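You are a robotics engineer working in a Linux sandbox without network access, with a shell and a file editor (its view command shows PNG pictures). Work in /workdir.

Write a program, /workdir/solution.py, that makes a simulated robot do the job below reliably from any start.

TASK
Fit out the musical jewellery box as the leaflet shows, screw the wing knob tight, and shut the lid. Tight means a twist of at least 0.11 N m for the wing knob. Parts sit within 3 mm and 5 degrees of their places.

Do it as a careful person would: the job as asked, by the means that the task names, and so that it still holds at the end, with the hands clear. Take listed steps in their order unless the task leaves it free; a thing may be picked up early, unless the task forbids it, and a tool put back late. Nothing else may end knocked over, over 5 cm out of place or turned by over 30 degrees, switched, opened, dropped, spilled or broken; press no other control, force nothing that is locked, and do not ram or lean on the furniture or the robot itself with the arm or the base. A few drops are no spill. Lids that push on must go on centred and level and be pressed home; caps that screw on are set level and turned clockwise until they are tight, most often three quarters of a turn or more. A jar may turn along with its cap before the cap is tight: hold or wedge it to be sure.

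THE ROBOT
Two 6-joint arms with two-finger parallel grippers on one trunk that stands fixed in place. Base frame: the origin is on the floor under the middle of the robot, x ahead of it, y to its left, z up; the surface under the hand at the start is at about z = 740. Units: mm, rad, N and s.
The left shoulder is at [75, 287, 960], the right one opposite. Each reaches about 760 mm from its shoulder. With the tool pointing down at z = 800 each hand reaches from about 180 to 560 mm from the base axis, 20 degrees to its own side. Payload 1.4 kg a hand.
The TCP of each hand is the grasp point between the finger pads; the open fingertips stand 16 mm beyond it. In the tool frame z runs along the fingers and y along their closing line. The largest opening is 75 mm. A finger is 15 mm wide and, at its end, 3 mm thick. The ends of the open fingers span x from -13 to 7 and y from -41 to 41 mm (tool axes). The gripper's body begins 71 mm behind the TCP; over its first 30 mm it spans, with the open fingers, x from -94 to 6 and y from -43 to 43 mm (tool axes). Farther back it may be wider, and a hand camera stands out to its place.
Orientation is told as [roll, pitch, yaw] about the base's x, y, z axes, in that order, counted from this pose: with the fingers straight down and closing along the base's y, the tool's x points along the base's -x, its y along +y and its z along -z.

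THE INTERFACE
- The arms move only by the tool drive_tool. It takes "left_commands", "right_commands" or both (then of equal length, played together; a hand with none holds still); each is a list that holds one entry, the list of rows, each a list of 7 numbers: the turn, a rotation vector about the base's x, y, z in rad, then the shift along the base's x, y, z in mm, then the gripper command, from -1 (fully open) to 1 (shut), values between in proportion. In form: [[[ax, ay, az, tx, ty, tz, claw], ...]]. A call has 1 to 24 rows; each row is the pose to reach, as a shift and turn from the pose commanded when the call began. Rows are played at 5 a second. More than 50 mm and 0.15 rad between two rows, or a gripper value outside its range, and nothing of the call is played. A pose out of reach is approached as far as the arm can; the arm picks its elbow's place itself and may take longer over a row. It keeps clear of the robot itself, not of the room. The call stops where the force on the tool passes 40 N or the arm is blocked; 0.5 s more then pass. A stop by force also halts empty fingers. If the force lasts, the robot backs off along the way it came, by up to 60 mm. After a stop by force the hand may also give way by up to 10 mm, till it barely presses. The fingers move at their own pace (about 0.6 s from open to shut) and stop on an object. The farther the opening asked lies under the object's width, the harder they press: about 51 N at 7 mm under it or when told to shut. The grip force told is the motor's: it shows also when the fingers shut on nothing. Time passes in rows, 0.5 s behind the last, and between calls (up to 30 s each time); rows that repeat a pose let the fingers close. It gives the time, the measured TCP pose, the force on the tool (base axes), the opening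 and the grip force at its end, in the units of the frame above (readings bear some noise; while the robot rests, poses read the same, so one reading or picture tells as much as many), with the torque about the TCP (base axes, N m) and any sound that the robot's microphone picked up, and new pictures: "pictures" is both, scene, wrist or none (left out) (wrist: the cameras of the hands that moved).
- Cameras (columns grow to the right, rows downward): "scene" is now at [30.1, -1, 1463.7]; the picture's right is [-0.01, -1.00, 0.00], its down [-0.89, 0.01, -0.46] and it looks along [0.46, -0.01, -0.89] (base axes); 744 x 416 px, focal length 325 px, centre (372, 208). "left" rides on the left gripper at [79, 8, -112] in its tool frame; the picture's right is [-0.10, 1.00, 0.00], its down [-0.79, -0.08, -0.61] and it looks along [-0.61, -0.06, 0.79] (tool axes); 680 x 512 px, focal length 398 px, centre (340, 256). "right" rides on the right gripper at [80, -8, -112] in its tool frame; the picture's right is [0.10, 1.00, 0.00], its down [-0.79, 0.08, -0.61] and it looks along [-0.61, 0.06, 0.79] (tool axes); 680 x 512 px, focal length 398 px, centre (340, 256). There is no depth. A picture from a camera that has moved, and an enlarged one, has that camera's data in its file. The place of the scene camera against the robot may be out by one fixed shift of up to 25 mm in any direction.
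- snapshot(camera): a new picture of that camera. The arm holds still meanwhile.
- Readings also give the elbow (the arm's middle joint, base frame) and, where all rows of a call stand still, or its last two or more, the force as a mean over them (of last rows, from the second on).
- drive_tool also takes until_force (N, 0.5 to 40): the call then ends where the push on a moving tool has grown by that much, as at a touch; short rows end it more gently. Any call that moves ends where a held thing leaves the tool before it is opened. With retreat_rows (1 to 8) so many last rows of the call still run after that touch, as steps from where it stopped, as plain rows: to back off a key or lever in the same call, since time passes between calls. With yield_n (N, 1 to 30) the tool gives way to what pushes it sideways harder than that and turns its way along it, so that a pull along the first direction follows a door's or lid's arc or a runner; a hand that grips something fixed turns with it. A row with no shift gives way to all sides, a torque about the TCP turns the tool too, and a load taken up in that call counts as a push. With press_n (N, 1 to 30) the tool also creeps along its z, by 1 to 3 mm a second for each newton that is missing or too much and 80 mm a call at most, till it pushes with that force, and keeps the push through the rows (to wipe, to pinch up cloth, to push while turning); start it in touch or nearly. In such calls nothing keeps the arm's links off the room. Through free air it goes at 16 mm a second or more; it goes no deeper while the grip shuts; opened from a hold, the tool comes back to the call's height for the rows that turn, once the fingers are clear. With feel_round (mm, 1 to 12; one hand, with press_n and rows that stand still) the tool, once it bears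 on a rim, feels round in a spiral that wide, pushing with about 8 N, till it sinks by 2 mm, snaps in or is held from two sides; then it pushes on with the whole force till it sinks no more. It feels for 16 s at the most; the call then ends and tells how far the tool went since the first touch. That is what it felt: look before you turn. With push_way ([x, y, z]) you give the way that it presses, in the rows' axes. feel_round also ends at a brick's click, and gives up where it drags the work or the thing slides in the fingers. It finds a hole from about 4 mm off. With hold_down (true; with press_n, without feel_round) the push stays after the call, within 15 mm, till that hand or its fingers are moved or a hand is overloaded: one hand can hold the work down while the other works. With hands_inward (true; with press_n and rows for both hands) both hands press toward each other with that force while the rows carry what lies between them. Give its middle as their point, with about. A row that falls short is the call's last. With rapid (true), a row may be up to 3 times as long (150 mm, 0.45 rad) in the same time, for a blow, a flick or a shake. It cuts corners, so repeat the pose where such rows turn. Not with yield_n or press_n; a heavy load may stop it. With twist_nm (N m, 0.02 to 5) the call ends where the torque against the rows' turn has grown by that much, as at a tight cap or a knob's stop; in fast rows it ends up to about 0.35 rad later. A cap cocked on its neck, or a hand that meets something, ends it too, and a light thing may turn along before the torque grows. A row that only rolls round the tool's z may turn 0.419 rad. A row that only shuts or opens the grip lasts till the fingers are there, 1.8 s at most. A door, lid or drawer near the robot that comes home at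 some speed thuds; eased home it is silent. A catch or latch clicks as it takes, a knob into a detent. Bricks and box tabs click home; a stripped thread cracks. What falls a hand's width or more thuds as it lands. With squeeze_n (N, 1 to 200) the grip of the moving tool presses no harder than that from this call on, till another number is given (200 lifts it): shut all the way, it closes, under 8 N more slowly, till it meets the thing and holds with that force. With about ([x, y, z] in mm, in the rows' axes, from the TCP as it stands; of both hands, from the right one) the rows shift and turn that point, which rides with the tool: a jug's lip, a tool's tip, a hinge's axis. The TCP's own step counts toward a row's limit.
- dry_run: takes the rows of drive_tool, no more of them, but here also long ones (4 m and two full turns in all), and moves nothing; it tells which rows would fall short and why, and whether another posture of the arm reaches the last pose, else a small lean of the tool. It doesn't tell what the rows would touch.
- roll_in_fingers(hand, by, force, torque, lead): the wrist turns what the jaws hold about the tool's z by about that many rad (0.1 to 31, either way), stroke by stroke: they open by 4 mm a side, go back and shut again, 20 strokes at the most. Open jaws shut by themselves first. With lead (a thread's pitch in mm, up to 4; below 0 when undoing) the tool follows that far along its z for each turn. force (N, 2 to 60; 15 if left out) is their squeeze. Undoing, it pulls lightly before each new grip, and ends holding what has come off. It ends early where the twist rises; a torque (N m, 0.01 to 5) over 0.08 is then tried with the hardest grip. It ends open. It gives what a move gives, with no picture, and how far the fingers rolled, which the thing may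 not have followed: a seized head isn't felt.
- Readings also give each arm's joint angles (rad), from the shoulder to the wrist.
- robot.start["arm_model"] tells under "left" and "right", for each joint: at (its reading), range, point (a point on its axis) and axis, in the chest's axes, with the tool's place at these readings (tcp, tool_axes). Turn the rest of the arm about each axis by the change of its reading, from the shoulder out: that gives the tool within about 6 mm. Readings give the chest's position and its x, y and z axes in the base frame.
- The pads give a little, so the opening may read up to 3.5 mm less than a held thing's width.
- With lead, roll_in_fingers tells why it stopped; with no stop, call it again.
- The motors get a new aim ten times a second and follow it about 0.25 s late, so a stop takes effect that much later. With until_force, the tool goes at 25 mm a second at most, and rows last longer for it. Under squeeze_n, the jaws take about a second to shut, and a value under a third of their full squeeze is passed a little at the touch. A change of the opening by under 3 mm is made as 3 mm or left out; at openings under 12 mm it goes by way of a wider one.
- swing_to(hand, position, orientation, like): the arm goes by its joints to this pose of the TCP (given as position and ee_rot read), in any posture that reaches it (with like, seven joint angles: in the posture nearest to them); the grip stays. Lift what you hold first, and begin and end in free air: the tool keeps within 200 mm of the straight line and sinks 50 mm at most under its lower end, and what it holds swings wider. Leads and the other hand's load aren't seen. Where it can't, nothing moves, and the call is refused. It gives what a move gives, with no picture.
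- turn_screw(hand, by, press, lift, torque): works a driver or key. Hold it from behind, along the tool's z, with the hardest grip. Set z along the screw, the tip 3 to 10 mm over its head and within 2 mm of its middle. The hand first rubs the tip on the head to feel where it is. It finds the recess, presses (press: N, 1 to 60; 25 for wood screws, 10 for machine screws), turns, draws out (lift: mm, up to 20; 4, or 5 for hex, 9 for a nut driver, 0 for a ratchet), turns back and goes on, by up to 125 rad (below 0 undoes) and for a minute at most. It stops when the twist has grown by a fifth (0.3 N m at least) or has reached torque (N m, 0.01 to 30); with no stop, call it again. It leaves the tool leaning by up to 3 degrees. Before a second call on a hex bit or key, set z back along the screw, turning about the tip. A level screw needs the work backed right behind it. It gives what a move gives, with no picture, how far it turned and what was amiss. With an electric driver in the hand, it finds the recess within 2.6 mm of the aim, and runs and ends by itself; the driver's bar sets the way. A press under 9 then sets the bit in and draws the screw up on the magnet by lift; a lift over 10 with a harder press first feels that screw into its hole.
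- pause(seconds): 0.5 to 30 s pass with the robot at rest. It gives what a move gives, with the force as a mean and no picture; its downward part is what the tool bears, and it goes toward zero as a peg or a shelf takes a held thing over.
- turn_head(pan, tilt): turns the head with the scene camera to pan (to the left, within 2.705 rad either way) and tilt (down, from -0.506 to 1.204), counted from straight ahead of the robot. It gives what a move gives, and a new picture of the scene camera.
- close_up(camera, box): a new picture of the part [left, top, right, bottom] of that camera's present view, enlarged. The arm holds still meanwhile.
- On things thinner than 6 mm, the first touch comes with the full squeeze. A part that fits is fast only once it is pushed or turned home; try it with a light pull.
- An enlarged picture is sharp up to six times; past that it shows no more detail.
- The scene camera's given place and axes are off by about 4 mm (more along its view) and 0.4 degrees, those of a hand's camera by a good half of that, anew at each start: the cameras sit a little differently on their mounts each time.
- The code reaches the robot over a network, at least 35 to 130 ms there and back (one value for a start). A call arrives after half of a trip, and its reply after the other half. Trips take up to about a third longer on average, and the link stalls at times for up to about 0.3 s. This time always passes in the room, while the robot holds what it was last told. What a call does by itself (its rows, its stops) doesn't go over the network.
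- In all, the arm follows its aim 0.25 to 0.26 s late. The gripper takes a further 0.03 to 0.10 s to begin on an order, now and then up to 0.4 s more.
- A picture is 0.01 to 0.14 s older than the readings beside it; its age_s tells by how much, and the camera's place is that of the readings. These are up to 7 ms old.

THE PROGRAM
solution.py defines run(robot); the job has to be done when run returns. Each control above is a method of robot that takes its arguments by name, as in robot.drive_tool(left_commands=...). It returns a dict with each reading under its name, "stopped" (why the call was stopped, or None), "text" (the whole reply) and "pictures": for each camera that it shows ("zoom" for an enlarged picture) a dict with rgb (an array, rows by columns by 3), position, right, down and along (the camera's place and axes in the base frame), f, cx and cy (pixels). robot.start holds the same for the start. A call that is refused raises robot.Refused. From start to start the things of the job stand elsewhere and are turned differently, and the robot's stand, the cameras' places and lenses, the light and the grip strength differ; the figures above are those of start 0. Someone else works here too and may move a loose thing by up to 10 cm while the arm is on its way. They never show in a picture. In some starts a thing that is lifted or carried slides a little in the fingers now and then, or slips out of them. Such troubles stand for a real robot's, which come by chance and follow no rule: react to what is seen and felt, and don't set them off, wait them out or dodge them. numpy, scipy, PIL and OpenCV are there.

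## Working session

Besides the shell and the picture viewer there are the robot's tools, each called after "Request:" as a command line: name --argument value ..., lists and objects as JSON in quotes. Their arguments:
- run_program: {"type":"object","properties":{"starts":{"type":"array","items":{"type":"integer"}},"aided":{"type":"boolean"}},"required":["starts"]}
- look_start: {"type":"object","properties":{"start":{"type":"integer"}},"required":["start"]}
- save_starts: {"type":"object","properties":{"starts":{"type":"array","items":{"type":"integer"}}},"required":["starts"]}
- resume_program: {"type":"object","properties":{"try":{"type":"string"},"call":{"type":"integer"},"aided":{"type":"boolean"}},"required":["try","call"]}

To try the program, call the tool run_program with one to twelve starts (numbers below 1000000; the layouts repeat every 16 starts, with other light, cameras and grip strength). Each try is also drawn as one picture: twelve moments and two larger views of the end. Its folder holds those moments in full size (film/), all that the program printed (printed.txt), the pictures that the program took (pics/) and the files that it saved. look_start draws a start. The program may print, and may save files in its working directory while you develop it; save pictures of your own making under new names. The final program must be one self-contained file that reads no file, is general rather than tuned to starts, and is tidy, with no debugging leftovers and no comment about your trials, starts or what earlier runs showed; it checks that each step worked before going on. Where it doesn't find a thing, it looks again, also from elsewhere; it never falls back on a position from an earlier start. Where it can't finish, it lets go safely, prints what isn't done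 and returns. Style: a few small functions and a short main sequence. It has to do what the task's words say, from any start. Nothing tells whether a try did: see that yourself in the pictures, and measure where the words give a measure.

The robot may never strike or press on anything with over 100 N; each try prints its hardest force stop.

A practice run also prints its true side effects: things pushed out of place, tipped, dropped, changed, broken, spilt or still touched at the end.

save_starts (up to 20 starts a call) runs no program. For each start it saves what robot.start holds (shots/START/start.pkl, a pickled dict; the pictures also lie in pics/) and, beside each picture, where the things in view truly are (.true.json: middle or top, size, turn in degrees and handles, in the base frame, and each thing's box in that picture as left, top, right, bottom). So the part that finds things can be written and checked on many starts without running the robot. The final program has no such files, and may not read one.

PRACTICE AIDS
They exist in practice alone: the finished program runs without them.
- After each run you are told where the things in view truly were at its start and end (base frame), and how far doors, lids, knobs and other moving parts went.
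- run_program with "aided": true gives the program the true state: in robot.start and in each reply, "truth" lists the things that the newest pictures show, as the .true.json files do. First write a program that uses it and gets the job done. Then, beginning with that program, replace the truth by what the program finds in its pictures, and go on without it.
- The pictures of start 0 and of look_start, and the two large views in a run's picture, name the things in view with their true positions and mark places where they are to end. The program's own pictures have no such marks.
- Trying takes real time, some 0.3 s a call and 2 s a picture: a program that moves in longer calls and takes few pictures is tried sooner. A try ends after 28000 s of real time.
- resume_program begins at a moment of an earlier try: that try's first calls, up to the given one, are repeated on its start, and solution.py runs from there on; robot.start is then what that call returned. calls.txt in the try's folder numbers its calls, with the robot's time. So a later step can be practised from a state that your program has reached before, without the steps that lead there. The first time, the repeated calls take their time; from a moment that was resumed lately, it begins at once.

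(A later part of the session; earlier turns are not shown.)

Request:
run_program --starts '[170,171,172,173,174,175,176,177,178,179,180,181]' --aided false

```text
start 170: the program ran to its end; ended at 1474 s after 965 calls; force stops 0; side effects: none; picture: runs/059_start170/film.png
truly, at the start (base frame, mm): jewellery box middle [316.0, -39.0, 757.0], turned -101.0 degrees; long divider middle [285.0, 227.0, 761.0], turned -1.0 degrees; short divider middle [284.0, 182.0, 761.0], turned -1.0 degrees; short divider middle [284.0, 137.0, 761.0], turned -1.0 degrees; music movement middle [226.0, -424.0, 757.0], turned 99.0 degrees; movement cover middle [409.0, 320.0, 756.0], turned 7.0 degrees; ring roll middle [609.0, -361.0, 757.0], turned 96.0 degrees; ring roll middle [320.0, -242.0, 757.0], turned -105.0 degrees; ring roll middle [298.0, -312.0, 757.0], turned 92.0 degrees; watch pillow middle [455.0, -255.0, 757.0], turned -102.0 degrees; watch pillow middle [474.0, -364.0, 757.0], turned -90.0 degrees; earring pad middle [320.0, -434.0, 755.0], turned -94.0 degrees; wing knob middle [229.0, 392.0, 746.0], turned 61.0 degrees; divider rack middle [284.0, 182.0, 748.0], turned -91.0 degrees; jewellery box glass lid middle [448.0, -65.0, 753.0], turned to 180.0 degrees (shut 0.0, open 180.0); parts rest middle [434.0, 323.0, 747.0], turned 7.0 degrees
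truly, at the end (base frame, mm): jewellery box middle [308.0, -42.0, 757.0], turned -101.0 degrees; long divider middle [308.0, -42.0, 759.0], turned -101.0 degrees; short divider middle [315.0, -8.0, 759.0], turned -11.0 degrees; short divider middle [301.0, -77.0, 759.0], turned -11.0 degrees; movement cover middle [338.0, -47.0, 771.0], turned -101.0 degrees; ring roll middle [291.0, 33.0, 762.0], turned 79.0 degrees; ring roll middle [296.0, 53.0, 762.0], turned -101.0 degrees; ring roll middle [288.0, 11.0, 762.0], turned -101.0 degrees; watch pillow middle [352.0, 20.0, 763.0], turned -102.0 degrees; watch pillow middle [324.0, -117.0, 763.0], turned -101.0 degrees; earring pad middle [266.0, -106.0, 761.0], turned 79.0 degrees; wing knob middle [345.0, -48.0, 787.0], turned 114.0 degrees; card drawer middle [288.0, 504.0, 755.0], turned -87.0 degrees; card drawer middle [288.0, 615.0, 755.0], turned -94.0 degrees; brooch pad middle [420.0, 505.0, 751.0], turned -87.0 degrees; ring pad middle [420.0, 615.0, 751.0], turned -93.0 degrees
truly, parts that move: jewellery box glass lid turns from 0 (shut) to 180 (open) degrees: 180 at the start, -0 to 180 on the way, -0 at the end
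the fingers do not get down to the wing knob
done

start 171: the program ran to its end; ended at 3081 s after 1854 calls; force stops 0; side effects: none; picture: runs/059_start171/film.png
truly, at the start (base frame, mm): jewellery box middle [503.0, -44.0, 757.0], turned -96.0 degrees; long divider middle [566.0, 255.0, 761.0], turned -9.0 degrees; short divider middle [558.0, 211.0, 761.0], turned -9.0 degrees; short divider middle [551.0, 166.0, 761.0], turned -9.0 degrees; music movement middle [321.0, -312.0, 757.0], turned -119.0 degrees; movement cover middle [528.0, 367.0, 756.0], turned -25.0 degrees; ring roll middle [376.0, -22.0, 757.0], turned 168.0 degrees; ring roll middle [594.0, -259.0, 757.0], turned 117.0 degrees; ring roll middle [626.0, -320.0, 757.0], turned -52.0 degrees; watch pillow middle [466.0, -262.0, 757.0], turned 168.0 degrees; watch pillow middle [320.0, -189.0, 757.0], turned -109.0 degrees; earring pad middle [488.0, -351.0, 755.0], turned 26.0 degrees; wing knob middle [335.0, 162.0, 746.0], turned -39.0 degrees; divider rack middle [558.0, 211.0, 748.0], turned -99.0 degrees; jewellery box glass lid middle [636.0, -58.0, 753.0], turned to 180.0 degrees (shut 0.0, open 180.0); parts rest middle [551.0, 357.0, 747.0], turned -25.0 degrees
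truly, at the end (base frame, mm): jewellery box middle [401.0, -48.0, 757.0], turned -98.0 degrees; long divider middle [401.0, -48.0, 759.0], turned -98.0 degrees; short divider middle [406.0, -12.0, 759.0], turned -8.0 degrees; short divider middle [396.0, -83.0, 759.0], turned -8.0 degrees; music movement middle [430.0, -51.0, 763.0], turned -100.0 degrees; movement cover middle [431.0, -52.0, 771.0], turned -98.0 degrees; ring roll middle [385.0, 47.0, 762.0], turned -98.0 degrees; ring roll middle [379.0, 6.0, 762.0], turned 82.0 degrees; ring roll middle [382.0, 27.0, 762.0], turned -98.0 degrees; watch pillow middle [442.0, 17.0, 763.0], turned 82.0 degrees; watch pillow middle [418.0, -122.0, 763.0], turned -99.0 degrees; earring pad middle [361.0, -113.0, 761.0], turned 81.0 degrees; wing knob middle [438.0, -52.0, 787.0], turned 19.0 degrees; card drawer middle [438.0, 554.0, 755.0], turned -87.0 degrees; card drawer middle [438.0, 665.0, 755.0], turned -94.0 degrees
truly, parts that move: jewellery box glass lid turns from 0 (shut) to 180 (open) degrees: 180 at the start, 178.2 to 180 on the way, 180 at the end
the fingers missed the wing knob
the ring roll has slipped out
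the ring roll has slipped
the ring roll has slipped
the ring roll has slipped out
the ring roll does not go in
the box is not where it was
the box is not where it was
the box is not where it was
the box is not where it was
the box is not where it was
the box is not where it was
the box is not where it was
the box is not where it was
the box is not where it was
not done: shut the lid, put the box back

start 172: the program ran to its end; ended at 1415 s after 878 calls; force stops 0; side effects: none; picture: runs/059_start172/film.png
truly, at the start (base frame, mm): jewellery box middle [467.0, -139.0, 757.0], turned -92.0 degrees; long divider middle [463.0, 117.0, 761.0], turned 14.0 degrees; short divider middle [474.0, 73.0, 761.0], turned 14.0 degrees; short divider middle [485.0, 29.0, 761.0], turned 14.0 degrees; music movement middle [321.0, -269.0, 757.0], turned -96.0 degrees; movement cover middle [389.0, 207.0, 756.0], turned 16.0 degrees; ring roll middle [498.0, -335.0, 757.0], turned -169.0 degrees; ring roll middle [450.0, -343.0, 757.0], turned 164.0 degrees; ring roll middle [486.0, -561.0, 757.0], turned -78.0 degrees; watch pillow middle [593.0, -336.0, 757.0], turned -16.0 degrees; watch pillow middle [308.0, -406.0, 757.0], turned -128.0 degrees; earring pad middle [513.0, -429.0, 755.0], turned -147.0 degrees; wing knob middle [564.0, 293.0, 746.0], turned 170.0 degrees; card drawer middle [388.0, 404.0, 755.0], turned -87.0 degrees; card drawer middle [388.0, 515.0, 755.0], turned -94.0 degrees; brooch pad middle [520.0, 405.0, 751.0], turned -87.0 degrees
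truly, at the end (base frame, mm): 
truly, parts that move: jewellery box glass lid turns from 0 (shut) to 180 (open) degrees: 180 at the start, 180 to 180 on the way, 180 at the end
the fingers missed the long divider
the cover has slipped out
the cover does not go in
the cover does not go in
the wing knob has slipped out
the rest is not where it was
the rest is not where it was
the rest is not where it was
the rest is not where it was
the rest is not where it was
the rest is not where it was
the rest is not where it was
not done: screw on the wing knob, fit the ring roll, fit the ring roll, fit the ring roll, fit the earring pad, fit the pillow, fit the pillow, shut the lid, put the box back

start 173: the program ran to its end; ended at 1815 s after 1225 calls; force stops 0; side effects: none; picture: runs/059_start173/film.png
truly, at the start (base frame, mm): jewellery box middle [300.0, -145.0, 757.0], turned -90.0 degrees; long divider middle [292.0, 110.0, 761.0], turned 10.0 degrees; short divider middle [300.0, 66.0, 761.0], turned 10.0 degrees; short divider middle [308.0, 22.0, 761.0], turned 10.0 degrees; music movement middle [216.0, -541.0, 757.0], turned 65.0 degrees; movement cover middle [316.0, 247.0, 756.0], turned 5.0 degrees; ring roll middle [452.0, -344.0, 757.0], turned -64.0 degrees; ring roll middle [336.0, -351.0, 757.0], turned -5.0 degrees; ring roll middle [347.0, -455.0, 757.0], turned 105.0 degrees; watch pillow middle [201.0, -346.0, 757.0], turned 70.0 degrees; watch pillow middle [441.0, -466.0, 757.0], turned -73.0 degrees; earring pad middle [566.0, -395.0, 755.0], turned 4.0 degrees; wing knob middle [470.0, 222.0, 746.0], turned -11.0 degrees; divider rack middle [300.0, 66.0, 748.0], turned -80.0 degrees; jewellery box glass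 lid middle [435.0, -144.0, 753.0], turned to 180.0 degrees (shut 0.0, open 180.0); parts rest middle [341.0, 249.0, 747.0], turned 5.0 degrees
truly, at the end (base frame, mm): jewellery box middle [292.0, -150.0, 757.0], turned -88.0 degrees; long divider middle [291.0, -150.0, 759.0], turned 92.0 degrees; short divider middle [291.0, -115.0, 759.0], turned 2.0 degrees; short divider middle [293.0, -185.0, 759.0], turned -178.0 degrees; music movement middle [321.0, -148.0, 763.0], turned -89.0 degrees; movement cover middle [322.0, -148.0, 771.0], turned -88.0 degrees; ring roll middle [260.0, -103.0, 762.0], turned 92.0 degrees; ring roll middle [258.0, -60.0, 762.0], turned 92.0 degrees; ring roll middle [260.0, -81.0, 762.0], turned -88.0 degrees; watch pillow middle [325.0, -219.0, 763.0], turned 92.0 degrees; watch pillow middle [319.0, -78.0, 763.0], turned -88.0 degrees; earring pad middle [264.0, -221.0, 761.0], turned 92.0 degrees; wing knob middle [329.0, -148.0, 787.0], turned 98.0 degrees; card drawer middle [288.0, 515.0, 755.0], turned -94.0 degrees; card drawer middle [288.0, 404.0, 755.0], turned -87.0 degrees; ring pad middle [420.0, 515.0, 751.0], turned -93.0 degrees
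truly, parts that move: jewellery box glass lid turns from 0 (shut) to 180 (open) degrees: 180 at the start, -0 to 180 on the way, -0 at the end
the short divider does not go in
the box is not where it was
done

start 174: the program ran to its end; ended at 2032 s after 1310 calls; force stops 1, the hardest at 40 N; side effects: none; picture: runs/059_start174/film.png
truly, at the start (base frame, mm): jewellery box middle [459.0, -91.0, 757.0], turned -80.0 degrees; long divider middle [428.0, 180.0, 761.0], turned 7.0 degrees; short divider middle [434.0, 135.0, 761.0], turned 7.0 degrees; short divider middle [439.0, 91.0, 761.0], turned 7.0 degrees; music movement middle [312.0, -295.0, 757.0], turned 110.0 degrees; movement cover middle [441.0, 261.0, 756.0], turned 8.0 degrees; ring roll middle [316.0, -33.0, 757.0], turned 114.0 degrees; ring roll middle [613.0, -287.0, 757.0], turned -134.0 degrees; ring roll middle [495.0, -375.0, 757.0], turned -121.0 degrees; watch pillow middle [395.0, -451.0, 757.0], turned -98.0 degrees; watch pillow middle [416.0, -359.0, 757.0], turned -14.0 degrees; earring pad middle [680.0, -381.0, 755.0], turned 6.0 degrees; wing knob middle [292.0, 269.0, 746.0], turned -67.0 degrees; divider rack middle [434.0, 135.0, 748.0], turned -83.0 degrees; parts rest middle [466.0, 265.0, 747.0], turned 8.0 degrees; jewellery box glass lid middle [592.0, -68.0, 753.0], turned to 180.0 degrees (shut 0.0, open 180.0)
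truly, at the end (base frame, mm): jewellery box middle [451.0, -93.0, 757.0], turned -81.0 degrees; long divider middle [450.0, -92.0, 759.0], turned -81.0 degrees; short divider middle [445.0, -57.0, 759.0], turned 9.0 degrees; short divider middle [456.0, -127.0, 759.0], turned 9.0 degrees; music movement middle [480.0, -87.0, 763.0], turned -82.0 degrees; movement cover middle [479.0, -88.0, 771.0], turned -81.0 degrees; ring roll middle [407.0, -8.0, 762.0], turned 99.0 degrees; ring roll middle [413.0, -50.0, 762.0], turned -81.0 degrees; ring roll middle [410.0, -29.0, 762.0], turned -81.0 degrees; watch pillow middle [491.0, -157.0, 763.0], turned -81.0 degrees; watch pillow middle [466.0, -20.0, 763.0], turned -81.0 degrees; earring pad middle [433.0, -167.0, 761.0], turned 99.0 degrees; wing knob middle [488.0, -86.0, 787.0], turned -35.0 degrees; card drawer middle [388.0, 565.0, 755.0], turned -94.0 degrees; card drawer middle [388.0, 454.0, 755.0], turned -87.0 degrees; ring pad middle [520.0, 565.0, 751.0], turned -93.0 degrees
truly, parts that move: jewellery box glass lid turns from 0 (shut) to 180 (open) degrees: 180 at the start, -0 to 180 on the way, -0 at the end
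the fingers missed the short divider
the fingers missed the short divider
the movement is not where it was
a move was cut short: stopped in row 5 (right hand): the force on the tool passed its limit at 40 N (the readings are from after the stop); the commanded pose is now the measured one
the cover has slipped out
the fingers missed the cover
the fingers missed the cover
done

start 175: the program ran to its end; ended at 2127 s after 1353 calls; force stops 0; side effects: none; picture: runs/059_start175/film.png
truly, at the start (base frame, mm): jewellery box middle [514.0, -84.0, 757.0], turned -91.0 degrees; long divider middle [472.0, 171.0, 761.0], turned 13.0 degrees; short divider middle [482.0, 127.0, 761.0], turned 13.0 degrees; short divider middle [491.0, 83.0, 761.0], turned 13.0 degrees; music movement middle [542.0, -379.0, 757.0], turned 46.0 degrees; movement cover middle [498.0, 258.0, 756.0], turned -2.0 degrees; ring roll middle [626.0, -324.0, 757.0], turned -92.0 degrees; ring roll middle [409.0, -130.0, 757.0], turned 176.0 degrees; ring roll middle [599.0, -267.0, 757.0], turned 114.0 degrees; watch pillow middle [305.0, -240.0, 757.0], turned -136.0 degrees; watch pillow middle [708.0, -369.0, 757.0], turned 14.0 degrees; earring pad middle [498.0, -466.0, 755.0], turned -176.0 degrees; wing knob middle [459.0, 352.0, 746.0], turned -170.0 degrees; divider rack middle [482.0, 127.0, 748.0], turned -77.0 degrees; parts rest middle [523.0, 258.0, 747.0], turned -2.0 degrees; card drawer middle [438.0, 454.0, 755.0], turned -87.0 degrees
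truly, at the end (base frame, mm): jewellery box middle [500.0, -85.0, 757.0], turned -103.0 degrees; long divider middle [499.0, -84.0, 759.0], turned 77.0 degrees; short divider middle [507.0, -51.0, 759.0], turned -13.0 degrees; short divider middle [492.0, -119.0, 759.0], turned -13.0 degrees; movement cover middle [529.0, -92.0, 771.0], turned -103.0 degrees; ring roll middle [486.0, -10.0, 762.0], turned -103.0 degrees; ring roll middle [491.0, 11.0, 762.0], turned -103.0 degrees; ring roll middle [481.0, -31.0, 762.0], turned -103.0 degrees; watch pillow middle [544.0, -24.0, 763.0], turned -103.0 degrees; watch pillow middle [510.0, -159.0, 763.0], turned 77.0 degrees; earring pad middle [454.0, -146.0, 761.0], turned -103.0 degrees; wing knob middle [536.0, -93.0, 787.0], turned -17.0 degrees; card drawer middle [438.0, 565.0, 755.0], turned -94.0 degrees; card drawer middle [438.0, 454.0, 755.0], turned -87.0 degrees; ring pad middle [570.0, 565.0, 751.0], turned -93.0 degrees; brooch pad middle [570.0, 455.0, 751.0], turned -87.0 degrees
truly, parts that move: jewellery box glass lid turns from 0 (shut) to 180 (open) degrees: 180 at the start, -0 to 180 on the way, -0 at the end
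the fingers missed the short divider
the right hand does not reach there
done

start 176: the program ran to its end; ended at 1763 s after 1098 calls; force stops 0; side effects: none; picture: runs/059_start176/film.png
truly, at the start (base frame, mm): jewellery box middle [440.0, -55.0, 757.0], turned -90.0 degrees; long divider middle [332.0, 202.0, 761.0], turned 15.0 degrees; short divider middle [344.0, 158.0, 761.0], turned 15.0 degrees; short divider middle [355.0, 115.0, 761.0], turned 15.0 degrees; music movement middle [434.0, -292.0, 757.0], turned 152.0 degrees; movement cover middle [355.0, 349.0, 756.0], turned -22.0 degrees; ring roll middle [604.0, -331.0, 757.0], turned -26.0 degrees; ring roll middle [295.0, -402.0, 757.0], turned -42.0 degrees; ring roll middle [615.0, -398.0, 757.0], turned -105.0 degrees; watch pillow middle [287.0, -101.0, 757.0], turned -46.0 degrees; watch pillow middle [425.0, -212.0, 757.0], turned 14.0 degrees; earring pad middle [579.0, -244.0, 755.0], turned -44.0 degrees; wing knob middle [509.0, 225.0, 746.0], turned 23.0 degrees; divider rack middle [344.0, 158.0, 748.0], turned -75.0 degrees; parts rest middle [378.0, 339.0, 747.0], turned -22.0 degrees; jewellery box glass lid middle [575.0, -55.0, 753.0], turned to 180.0 degrees (shut 0.0, open 180.0)
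truly, at the end (base frame, mm): jewellery box middle [412.0, -20.0, 757.0], turned -97.0 degrees; long divider middle [411.0, -20.0, 759.0], turned -97.0 degrees; short divider middle [415.0, 14.0, 759.0], turned -7.0 degrees; short divider middle [407.0, -55.0, 759.0], turned -7.0 degrees; movement cover middle [440.0, -23.0, 771.0], turned -97.0 degrees; ring roll middle [393.0, 74.0, 762.0], turned 83.0 degrees; ring roll middle [388.0, 32.0, 762.0], turned 83.0 degrees; ring roll middle [390.0, 54.0, 762.0], turned 83.0 degrees; watch pillow middle [448.0, 44.0, 763.0], turned 83.0 degrees; watch pillow middle [433.0, -92.0, 763.0], turned -97.0 degrees; earring pad middle [372.0, -86.0, 761.0], turned -97.0 degrees; wing knob middle [449.0, -24.0, 787.0], turned 6.0 degrees; card drawer middle [388.0, 504.0, 755.0], turned -87.0 degrees; card drawer middle [388.0, 615.0, 755.0], turned -94.0 degrees; parts rest middle [378.0, 339.0, 747.0], turned -22.0 degrees; brooch pad middle [520.0, 505.0, 751.0], turned -87.0 degrees
truly, parts that move: jewellery box glass lid turns from 0 (shut) to 180 (open) degrees: 180 at the start, -0 to 180 on the way, -0 at the end
the box is not where it was
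the fingers missed the short divider
the fingers do not get down to the ring roll
done

start 177: the program ran to its end; ended at 1323 s after 884 calls; force stops 0; side effects: none; picture: runs/059_start177/film.png
truly, at the start (base frame, mm): jewellery box middle [396.0, -146.0, 757.0], turned -88.0 degrees; long divider middle [308.0, 95.0, 761.0], turned 4.0 degrees; short divider middle [311.0, 50.0, 761.0], turned 4.0 degrees; short divider middle [314.0, 5.0, 761.0], turned 4.0 degrees; music movement middle [377.0, -442.0, 757.0], turned 125.0 degrees; movement cover middle [295.0, 251.0, 756.0], turned 24.0 degrees; ring roll middle [254.0, -191.0, 757.0], turned -143.0 degrees; ring roll middle [243.0, -56.0, 757.0], turned 59.0 degrees; ring roll middle [198.0, -496.0, 757.0], turned -44.0 degrees; watch pillow middle [405.0, -341.0, 757.0], turned 46.0 degrees; watch pillow middle [251.0, -401.0, 757.0], turned 40.0 degrees; earring pad middle [512.0, -415.0, 755.0], turned -5.0 degrees; wing knob middle [515.0, 143.0, 746.0], turned -45.0 degrees; divider rack middle [311.0, 50.0, 748.0], turned -86.0 degrees; parts rest middle [318.0, 261.0, 747.0], turned 24.0 degrees; jewellery box glass lid middle [530.0, -141.0, 753.0], turned to 180.0 degrees (shut 0.0, open 180.0)
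truly, at the end (base frame, mm): jewellery box middle [389.0, -145.0, 757.0], turned -88.0 degrees; long divider middle [388.0, -144.0, 759.0], turned 92.0 degrees; short divider middle [387.0, -110.0, 759.0], turned 2.0 degrees; short divider middle [389.0, -180.0, 759.0], turned 2.0 degrees; movement cover middle [418.0, -142.0, 771.0], turned -88.0 degrees; ring roll middle [356.0, -56.0, 762.0], turned -87.0 degrees; ring roll middle [357.0, -98.0, 762.0], turned 92.0 degrees; ring roll middle [356.0, -77.0, 762.0], turned 92.0 degrees; watch pillow middle [416.0, -75.0, 763.0], turned 92.0 degrees; watch pillow middle [418.0, -213.0, 763.0], turned 92.0 degrees; earring pad middle [361.0, -216.0, 761.0], turned -88.0 degrees; wing knob middle [426.0, -143.0, 787.0], turned 78.0 degrees; card drawer middle [338.0, 565.0, 755.0], turned -94.0 degrees; card drawer middle [338.0, 454.0, 755.0], turned -87.0 degrees; parts rest middle [318.0, 261.0, 747.0], turned 24.0 degrees; ring pad middle [470.0, 565.0, 751.0], turned -93.0 degrees
truly, parts that move: jewellery box glass lid turns from 0 (shut) to 180 (open) degrees: 180 at the start, -0 to 180 on the way, -0 at the end
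done

start 178: the program ran to its end; ended at 1421 s after 919 calls; force stops 0; side effects: none; picture: runs/059_start178/film.png
truly, at the start (base frame, mm): jewellery box middle [425.0, -41.0, 757.0], turned -88.0 degrees; long divider middle [414.0, 207.0, 761.0], turned 13.0 degrees; short divider middle [424.0, 164.0, 761.0], turned 13.0 degrees; short divider middle [435.0, 120.0, 761.0], turned 13.0 degrees; music movement middle [305.0, -213.0, 757.0], turned 91.0 degrees; movement cover middle [362.0, 321.0, 756.0], turned 17.0 degrees; ring roll middle [429.0, -362.0, 757.0], turned 102.0 degrees; ring roll middle [295.0, -87.0, 757.0], turned 134.0 degrees; ring roll middle [552.0, -398.0, 757.0], turned -102.0 degrees; watch pillow middle [551.0, -228.0, 757.0], turned -64.0 degrees; watch pillow middle [244.0, -414.0, 757.0], turned -33.0 degrees; earring pad middle [388.0, -273.0, 755.0], turned -169.0 degrees; divider rack middle [424.0, 164.0, 748.0], turned -77.0 degrees; parts rest middle [386.0, 328.0, 747.0], turned 17.0 degrees; jewellery box glass lid middle [560.0, -36.0, 753.0], turned to 180.0 degrees (shut 0.0, open 180.0); leaflet middle [734.0, -55.0, 873.0], turned -90.0 degrees
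truly, at the end (base frame, mm): jewellery box middle [415.0, -36.0, 757.0], turned -101.0 degrees; long divider middle [415.0, -36.0, 759.0], turned -101.0 degrees; short divider middle [422.0, -1.0, 759.0], turned -11.0 degrees; short divider middle [408.0, -70.0, 759.0], turned -11.0 degrees; movement cover middle [445.0, -41.0, 771.0], turned -101.0 degrees; ring roll middle [395.0, 18.0, 762.0], turned -101.0 degrees; ring roll middle [404.0, 60.0, 762.0], turned 79.0 degrees; ring roll middle [399.0, 40.0, 762.0], turned -101.0 degrees; watch pillow middle [456.0, 27.0, 763.0], turned -102.0 degrees; watch pillow middle [431.0, -111.0, 763.0], turned -101.0 degrees; earring pad middle [372.0, -99.0, 761.0], turned -101.0 degrees; wing knob middle [452.0, -42.0, 787.0], turned 34.0 degrees; card drawer middle [338.0, 504.0, 755.0], turned -87.0 degrees; card drawer middle [338.0, 615.0, 755.0], turned -94.0 degrees; parts rest middle [386.0, 328.0, 747.0], turned 17.0 degrees; brooch pad middle [470.0, 505.0, 751.0], turned -87.0 degrees
truly, parts that move: jewellery box glass lid turns from 0 (shut) to 180 (open) degrees: 180 at the start, -0 to 180 on the way, -0 at the end
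done

start 179: the program ran to its end; ended at 1690 s after 1054 calls; force stops 1, the hardest at 40 N; side effects: none; picture: runs/059_start179/film.png
truly, at the start (base frame, mm): jewellery box middle [352.0, -190.0, 757.0], turned -87.0 degrees; long divider middle [472.0, 79.0, 761.0], turned 3.0 degrees; short divider middle [475.0, 34.0, 761.0], turned 3.0 degrees; short divider middle [477.0, -11.0, 761.0], turned 3.0 degrees; music movement middle [436.0, -489.0, 757.0], turned 10.0 degrees; movement cover middle [418.0, 152.0, 756.0], turned 1.0 degrees; ring roll middle [622.0, -441.0, 757.0], turned 99.0 degrees; ring roll middle [313.0, -488.0, 757.0], turned -127.0 degrees; ring roll middle [581.0, -538.0, 757.0], turned -83.0 degrees; watch pillow middle [525.0, -370.0, 757.0], turned -136.0 degrees; watch pillow middle [312.0, -383.0, 757.0], turned -133.0 degrees; earring pad middle [379.0, -578.0, 755.0], turned 140.0 degrees; wing knob middle [323.0, 96.0, 746.0], turned -159.0 degrees; divider rack middle [475.0, 34.0, 748.0], turned -87.0 degrees; parts rest middle [443.0, 152.0, 747.0], turned 1.0 degrees; jewellery box glass lid middle [487.0, -183.0, 753.0], turned to 180.0 degrees (shut 0.0, open 180.0)
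truly, at the end (base frame, mm): jewellery box middle [347.0, -191.0, 757.0], turned -88.0 degrees; long divider middle [347.0, -191.0, 759.0], turned 92.0 degrees; short divider middle [347.0, -156.0, 759.0], turned 2.0 degrees; short divider middle [349.0, -226.0, 759.0], turned 2.0 degrees; movement cover middle [377.0, -190.0, 771.0], turned -87.0 degrees; ring roll middle [316.0, -144.0, 762.0], turned -88.0 degrees; ring roll middle [315.0, -101.0, 762.0], turned -88.0 degrees; ring roll middle [315.0, -122.0, 762.0], turned 92.0 degrees; watch pillow middle [376.0, -260.0, 763.0], turned -88.0 degrees; watch pillow middle [376.0, -122.0, 763.0], turned -89.0 degrees; earring pad middle [319.0, -262.0, 761.0], turned 92.0 degrees; wing knob middle [385.0, -190.0, 787.0], turned 73.0 degrees; card drawer middle [338.0, 466.0, 755.0], turned -94.0 degrees; card drawer middle [338.0, 355.0, 755.0], turned -87.0 degrees; drawer chest case middle [442.0, 635.0, 785.0], turned -90.0 degrees; ring pad middle [470.0, 465.0, 751.0], turned -93.0 degrees
truly, parts that move: jewellery box glass lid turns from 0 (shut) to 180 (open) degrees: 180 at the start, -0 to 180 on the way, -0 at the end
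the fingers missed the short divider
a move was cut short: stopped in row 1 (right hand): the force on the tool passed its limit at 40 N (the readings are from after the stop); the commanded pose is now the measured one
done

start 180: the program ran to its end; ended at 1407 s after 729 calls; force stops 0; side effects: none; picture: runs/059_start180/film.png
truly, at the start (base frame, mm): jewellery box middle [521.0, 61.0, 757.0], turned -85.0 degrees; long divider middle [572.0, 331.0, 761.0], turned -4.0 degrees; short divider middle [569.0, 286.0, 761.0], turned -4.0 degrees; short divider middle [566.0, 241.0, 761.0], turned -4.0 degrees; music movement middle [503.0, -305.0, 757.0], turned -170.0 degrees; movement cover middle [533.0, 409.0, 756.0], turned -4.0 degrees; ring roll middle [384.0, -4.0, 757.0], turned -43.0 degrees; ring roll middle [482.0, -109.0, 757.0], turned 151.0 degrees; ring roll middle [373.0, -330.0, 757.0], turned -134.0 degrees; watch pillow middle [581.0, -210.0, 757.0], turned -168.0 degrees; watch pillow middle [571.0, -132.0, 757.0], turned -10.0 degrees; earring pad middle [779.0, -351.0, 755.0], turned -32.0 degrees; wing knob middle [339.0, 199.0, 746.0], turned -142.0 degrees; divider rack middle [569.0, 286.0, 748.0], turned -94.0 degrees; parts rest middle [558.0, 407.0, 747.0], turned -4.0 degrees; jewellery box glass lid middle [655.0, 71.0, 753.0], turned to 180.0 degrees (shut 0.0, open 180.0)
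truly, at the end (base frame, mm): jewellery box middle [521.0, 60.0, 757.0], turned -85.0 degrees; long divider middle [521.0, 60.0, 759.0], turned -85.0 degrees; short divider middle [519.0, 95.0, 759.0], turned 5.0 degrees; short divider middle [524.0, 25.0, 759.0], turned 5.0 degrees; music movement middle [551.0, 62.0, 763.0], turned -85.0 degrees; movement cover middle [533.0, 409.0, 756.0], turned -4.0 degrees; ring roll middle [384.0, -4.0, 757.0], turned -43.0 degrees; ring roll middle [477.0, -183.0, 757.0], turned 154.0 degrees; ring roll middle [373.0, -330.0, 757.0], turned -134.0 degrees; watch pillow middle [581.0, -210.0, 757.0], turned -168.0 degrees; watch pillow middle [571.0, -132.0, 757.0], turned -10.0 degrees; earring pad middle [779.0, -351.0, 755.0], turned -32.0 degrees; wing knob middle [339.0, 199.0, 746.0], turned -142.0 degrees; card drawer middle [488.0, 604.0, 755.0], turned -87.0 degrees; card drawer middle [488.0, 715.0, 755.0], turned -94.0 degrees
truly, parts that move: jewellery box glass lid turns from 0 (shut) to 180 (open) degrees: 180 at the start, 180 to 180 on the way, 180 at the end
no cover is to be seen
no cover is to be seen
no cover is to be seen
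no cover is to be seen
the rack is not where it was
the rack is not where it was
the rack is not where it was
the rack is not where it was
not done: fit the cover, screw on the wing knob, fit the ring roll, fit the ring roll, fit the ring roll, fit the earring pad, fit the pillow, fit the pillow, shut the lid, put the box back

start 181: the program ran to its end; ended at 1598 s after 1026 calls; force stops 0; side effects: none; picture: runs/059_start181/film.png
truly, at the start (base frame, mm): jewellery box middle [362.0, -155.0, 757.0], turned -80.0 degrees; long divider middle [279.0, 104.0, 761.0], turned -24.0 degrees; short divider middle [260.0, 63.0, 761.0], turned -24.0 degrees; short divider middle [242.0, 22.0, 761.0], turned -24.0 degrees; music movement middle [203.0, -537.0, 757.0], turned -107.0 degrees; movement cover middle [227.0, 229.0, 756.0], turned -2.0 degrees; ring roll middle [311.0, -351.0, 757.0], turned 53.0 degrees; ring roll middle [277.0, -488.0, 757.0], turned 50.0 degrees; ring roll middle [182.0, -360.0, 757.0], turned 114.0 degrees; watch pillow middle [407.0, -359.0, 757.0], turned 96.0 degrees; watch pillow middle [192.0, -282.0, 757.0], turned -106.0 degrees; earring pad middle [389.0, -470.0, 755.0], turned 57.0 degrees; wing knob middle [419.0, 143.0, 746.0], turned -164.0 degrees; divider rack middle [260.0, 63.0, 748.0], turned -114.0 degrees; parts rest middle [252.0, 228.0, 747.0], turned -2.0 degrees; jewellery box glass lid middle [495.0, -131.0, 753.0], turned to 180.0 degrees (shut 0.0, open 180.0)
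truly, at the end (base frame, mm): jewellery box middle [350.0, -158.0, 757.0], turned -82.0 degrees; long divider middle [349.0, -158.0, 759.0], turned -82.0 degrees; short divider middle [345.0, -123.0, 759.0], turned 8.0 degrees; short divider middle [355.0, -193.0, 759.0], turned 8.0 degrees; movement cover middle [379.0, -153.0, 771.0], turned -83.0 degrees; ring roll middle [308.0, -73.0, 762.0], turned 97.0 degrees; ring roll middle [311.0, -93.0, 762.0], turned 98.0 degrees; ring roll middle [314.0, -114.0, 762.0], turned 98.0 degrees; watch pillow middle [367.0, -86.0, 763.0], turned -82.0 degrees; watch pillow middle [388.0, -223.0, 763.0], turned 97.0 degrees; earring pad middle [329.0, -232.0, 761.0], turned -82.0 degrees; wing knob middle [387.0, -152.0, 787.0], turned -45.0 degrees; card drawer middle [288.0, 515.0, 755.0], turned -94.0 degrees; card drawer middle [288.0, 404.0, 755.0], turned -87.0 degrees; ring pad middle [420.0, 515.0, 751.0], turned -93.0 degrees; drawer chest case middle [393.0, 685.0, 785.0], turned -90.0 degrees
truly, parts that move: jewellery box glass lid turns from 0 (shut) to 180 (open) degrees: 180 at the start, -0 to 180 on the way, -0 at the end
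the wing knob is not to be seen in the left hand
the wing knob is not to be seen in the left hand
the pillow has slipped
done
```

```bash
cd /workdir; ls runs/059_start171 | head -20; ls runs/059_start171/pics | wc -l; ls runs/059_start171/pics | tail -30 | tr '\n' ' '; tail -5 runs/059_start171/calls.txt | cut -c1-200; cat dev/link.py | head -80
```

```text
calls.txt
film
film.png
pics
printed.txt
solution.py
774
912_left.json 912_left.png 922_left.json 922_left.png 931_left.json 931_left.png 935_left.json 935_left.png 938_left.json 938_left.png 944_left.json 944_left.png 949_left.json 949_left.png 954_right.json 954_right.png 956_right.json 956_right.png 965_right.json 965_right.png 969_right.json 969_right.png 972_right.json 972_right.png 988_right.json 988_right.png 990_right.json 990_right.png 999_right.json 999_right.png 1850 3070.8 s drive_tool
1851 3070.9 s snapshot
1852 3074.0 s drive_tool
1853 3079.4 s drive_tool
1854 3080.7 s drive_tool


import pickle, time, sys
np.set_printoptions(suppress=True,linewidth=200,precision=2)
LOG=[]; TAG=[None]; NOTES=open('notes.txt','w'); STATE=[None]; TRUTH={}
def dd(d): return np.r_[d[:3],d[3:]/DEG].round(1)
def note(*a):
    f=lambda x: ' '.join('%.1f'%v for v in dd(x)).join('[]') if isinstance(x,np.ndarray) and x.shape==(6,) else '%.2f'%x if isinstance(x,float) else str(x)
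    print('%d %.0fs'%(len(LOG),STATE[0]['time'] if STATE[0] else 0),*map(f,a),file=NOTES,flush=True)
_call=Link.call
def _logged(s,name,**kw):
    try: r=_call(s,name,**kw)
    except Trouble as t: note('REFUSED',t); raise
    STATE[0]=s.state
    if r.get('sound'): note('SOUND',r['sound'])
    if r.get('stopped'): note('STOPPED',r['stopped'])
    LOG.append(dict(name=name,kw=kw,r={k:v for k,v in r.items() if k!='pictures'})); return r
Link.call=_logged
FITS=[]
_locate=locate
def locate(view,shape,T,spread,reach,*a,**k):
    out=_locate(view,shape,T,spread,reach,*a,**k)
    img=view.rgb.copy(); img[~view.mask]=img[~view.mask]//2+60
    _,_,uv,nm=outline(view,shape,out[0])
    if len(uv):
        off,w=match_edges(view,uv,nm,2)
        for p,o,ww in zip(uv,off,w): cv2.circle(img,tuple(np.round(p*16).astype(int).tolist()),14,(0,255,0) if ww>0.2 and abs(o)<1 else (255,0,255),-1,cv2.LINE_AA,4)
    cv2.imwrite('fit%03d_%d.jpg'%(len(LOG),len(FITS)),img[...,::-1])
    FITS.append(dict(n=len(LOG),rgb=cv2.imencode('.png',view.rgb)[1],f=view.f,centre=view.centre,pose=view.pose,mask=np.packbits(view.mask),solids=shape.solids,T=T,spread=spread,reach=reach,out=out,blockers=[(b.solids,M,m) for b,M,m in view.blockers]))
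    return out
def save(): pickle.dump(LOG,open('log.pkl','wb')); pickle.dump(FITS,open('fits.pkl','wb'))
def truth(r,name):
    t=r.get('truth',[]); t=t['things'] if isinstance(t,dict) else t
    return [x for x in t if x['name']==name]

SKIP=(); CK={}; BASE=[0]
def checkpoint(b,tag):
    CK[tag]=dict(n=len(LOG)+BASE[0],rise=b.rise,ground=b.ground,things=[dict(pose=t.pose,slot=t.slot,fallen=t.fallen,lookout=t.lookout and (t.lookout[0].side,t.lookout[1]),holder=t.holder and b.things.index(t.holder)) for t in b.things],
        hands=[{**{k:v for k,v in vars(h).items() if k not in('link','load','form')},'load':h.load and b.things.index(h.load)} for h in b.hands])
    note('CHECKPOINT',tag,CK[tag]['n']); pickle.dump(CK,open('ck.pkl','wb'))
def restore(robot,blob):
    import base64,zlib
    cks=pickle.loads(zlib.decompress(base64.b64decode(blob))); b=Bench.__new__(Bench); b.link=Link(robot); b.things=kit(); b.box=b.things[0]; c=cks
    b.rise,b.ground,BASE[0]=c['rise'],c['ground'],c['n']; b.hands=[]; b.home=None
    for t,d in zip(b.things,c['things']): vars(t).update(d); t.holder=None if d['holder'] is None else b.things[d['holder']]
    for d in c['hands']:
        h=Hand.__new__(Hand); h.jolt=np.array([JOLT,JOLT]); d.pop('form',0); vars(h).update(d); h.link=b.link; h.load=None if d['load'] is None else b.things[d['load']]; b.hands.append(h)
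    for t in b.things: t.lookout=t.lookout and (b.hands[t.lookout[0]=='right'],t.lookout[1])
    return b
NM={'box':'jewellery box','rack':'divider rack','rest':'parts rest','movement':'music movement','cover':'movement cover','pillow':'watch pillow'}
def tell(b,thing):
    if 'truth' not in b.link.robot.start: return
    hand=min(b.hands,key=lambda h:abs(h.pose[1,3]))
    r=b.link.call('snapshot',camera=hand.side); bx=truth(r,'jewellery box')
    if thing is None:
        note('TRUTH lid',[t.get('now') for t in truth(r,'jewellery box glass lid')],[(t['centre'],t['yaw']) for t in bx]); return
    for t in truth(r,NM.get(thing.kind.name,thing.kind.name)):
        if bx:
            B=flat(*bx[0]['centre'][:2],bx[0]['yaw']*DEG); p=apply(inv(B),t['centre'])
            if norm(p[:2]-thing.slot[:2,3])<15: note('TRUTH',t['name'],p.round(1),round((t['yaw']-bx[0]['yaw']+45)%90-45),{k:v for k,v in t.items() if k not in('name','size','box','centre','yaw')})
def run(robot,first=0,last=99):
    b=restore(robot,BLOB) if 'BLOB' in globals() else Bench(robot); todo=list(enumerate(steps()))[FIRST if 'BLOB' in globals() else first:last]; todo=[t for t in todo if t[0] not in SKIP]
    try:
        while todo:
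            checkpoint(b,str(todo[0][0])); note('STEP',todo[0][1][0])
            if not attempt(b,todo[0][1][1]): break
            todo.pop(0); save()
        attempt(b,stand_clear); print('left:',[t[1][0] for t in todo])
    finally: save()
def spy(b,hand,tag):
    if 'truth' not in b.link.robot.start: return
    r=b.link.call('snapshot',camera=hand.side); bx=truth(r,'jewellery box')
    if bx:
        B=inv(flat(*bx[0]['centre'][:2],bx[0]['yaw']*DEG))
        note('SPY',tag,[(n[-5:],apply(B,t['centre']).round(1)[:2].tolist(),t['yaw'],t.get('foot_top_z')) for n in('wing knob',) for t in truth(r,n)])
_stray=stray
def stray(views,known,kind,spot):
    pk=lambda v: dict(rgb=cv2.imencode('.png',v.rgb)[1],f=v.f,centre=v.centre,pose=v.pose,mask=np.packbits(v.mask),blockers=[(b.solids,M,m) for b,M,m in v.blockers])
    d=dict(views=[pk(v) for v in views],known=[(sh.solids,T) for sh,T in known],kind=kind.name,spot=spot,truth=[l['r'].get('truth') for l in LOG[-12:]])
    t0=time.time(); out=_stray(views,known,kind,spot); note('stray took',time.time()-t0)
```

View /workdir/runs/059_start171/film.png

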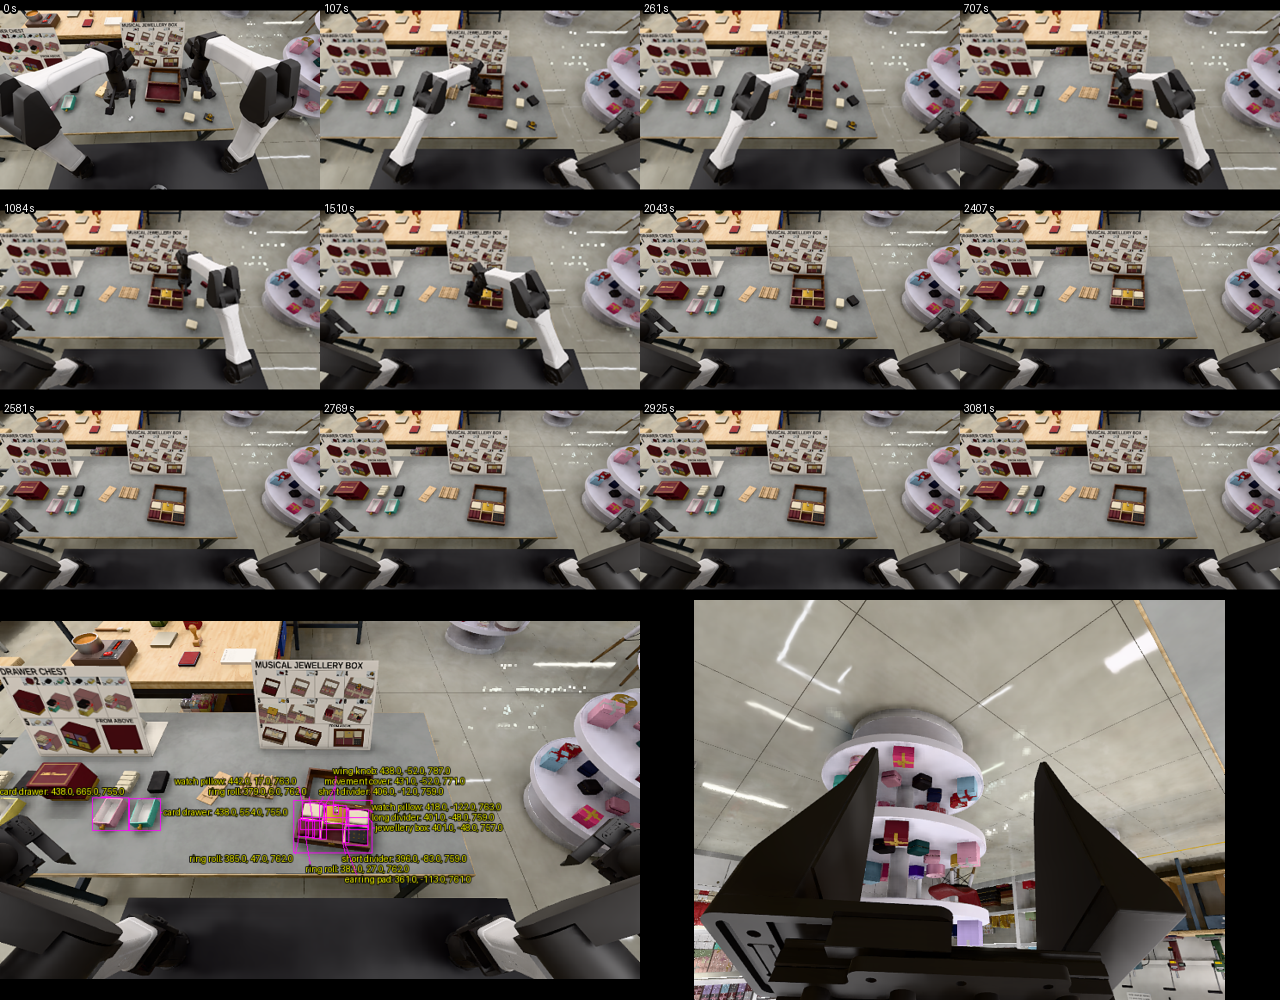

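```bash
cd /workdir; ls runs/059_start171/pics | grep png | sort -n | tail -42 | tr '\n' ' '; echo; ls runs/059_start172/pics | grep png | sort -n | tail -50 | tr '\n' ' '; echo;  ls runs/059_start180/pics | grep png | sort -n | awk -F_ '$1>230' | head -60 | tr '\n' ' '; cat runs/059_start171/pics/1851_*.json
```

```text
1841_zoom.png 1842_zoom.png 1843_zoom.png 1844_zoom.png 1845_zoom.png 1846_zoom.png 1847_zoom.png 1848_zoom.png 1849_zoom.png 1853_left.png 1859_right.png 1862_scene.png 1863_zoom.png 1867_right.png 1869_right.png 1873_scene.png 1874_zoom.png 1875_zoom.png 1876_zoom.png 1877_zoom.png 1878_zoom.png 1879_zoom.png 1880_zoom.png 1881_zoom.png 1882_zoom.png 1886_left.png 1892_right.png 1895_scene.png 1896_zoom.png 1900_right.png 1902_scene.png 1903_zoom.png 1904_zoom.png 1905_zoom.png 1906_zoom.png 1907_zoom.png 1908_zoom.png 1909_zoom.png 1910_zoom.png 1911_zoom.png 1915_left.png 1921_right.png 
823_zoom.png 824_zoom.png 825_zoom.png 826_zoom.png 830_left.png 835_right.png 839_left.png 843_left.png 847_scene.png 848_zoom.png 849_zoom.png 850_zoom.png 851_zoom.png 852_zoom.png 853_zoom.png 854_zoom.png 855_zoom.png 856_zoom.png 860_left.png 865_right.png 869_left.png 873_left.png 877_scene.png 878_zoom.png 879_zoom.png 880_zoom.png 881_zoom.png 882_zoom.png 883_zoom.png 884_zoom.png 885_zoom.png 886_zoom.png 890_left.png 895_right.png 899_left.png 903_left.png 906_scene.png 907_zoom.png 908_zoom.png 909_zoom.png 910_zoom.png 911_zoom.png 912_zoom.png 913_zoom.png 914_zoom.png 915_zoom.png 919_left.png 924_right.png 928_left.png 932_left.png 
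231_right.png 236_right.png 240_scene.png 241_zoom.png 242_zoom.png 243_zoom.png 244_zoom.png 245_zoom.png 246_zoom.png 247_zoom.png 248_zoom.png 249_zoom.png 254_left.png 260_right.png 265_left.png 267_left.png 270_left.png 273_left.png 275_left.png 281_right.png 283_right.png 285_right.png 288_right.png 290_right.png 294_left.png 296_left.png 298_left.png 300_left.png 306_right.png 308_right.png 310_right.png 313_left.png 316_left.png 318_left.png 320_left.png 324_right.png 327_right.png 329_right.png 332_scene.png 333_zoom.png 334_zoom.png 335_zoom.png 336_zoom.png 337_zoom.png 338_zoom.png 339_zoom.png 340_zoom.png 341_zoom.png 345_left.png 352_right.png 355_scene.png 356_zoom.png 357_zoom.png 358_zoom.png 359_zoom.png 360_zoom.png 361_zoom.png 362_zoom.png 363_zoom.png 364_zoom.png cat: 'runs/059_start171/pics/1851_*.json': No such file or directory
```

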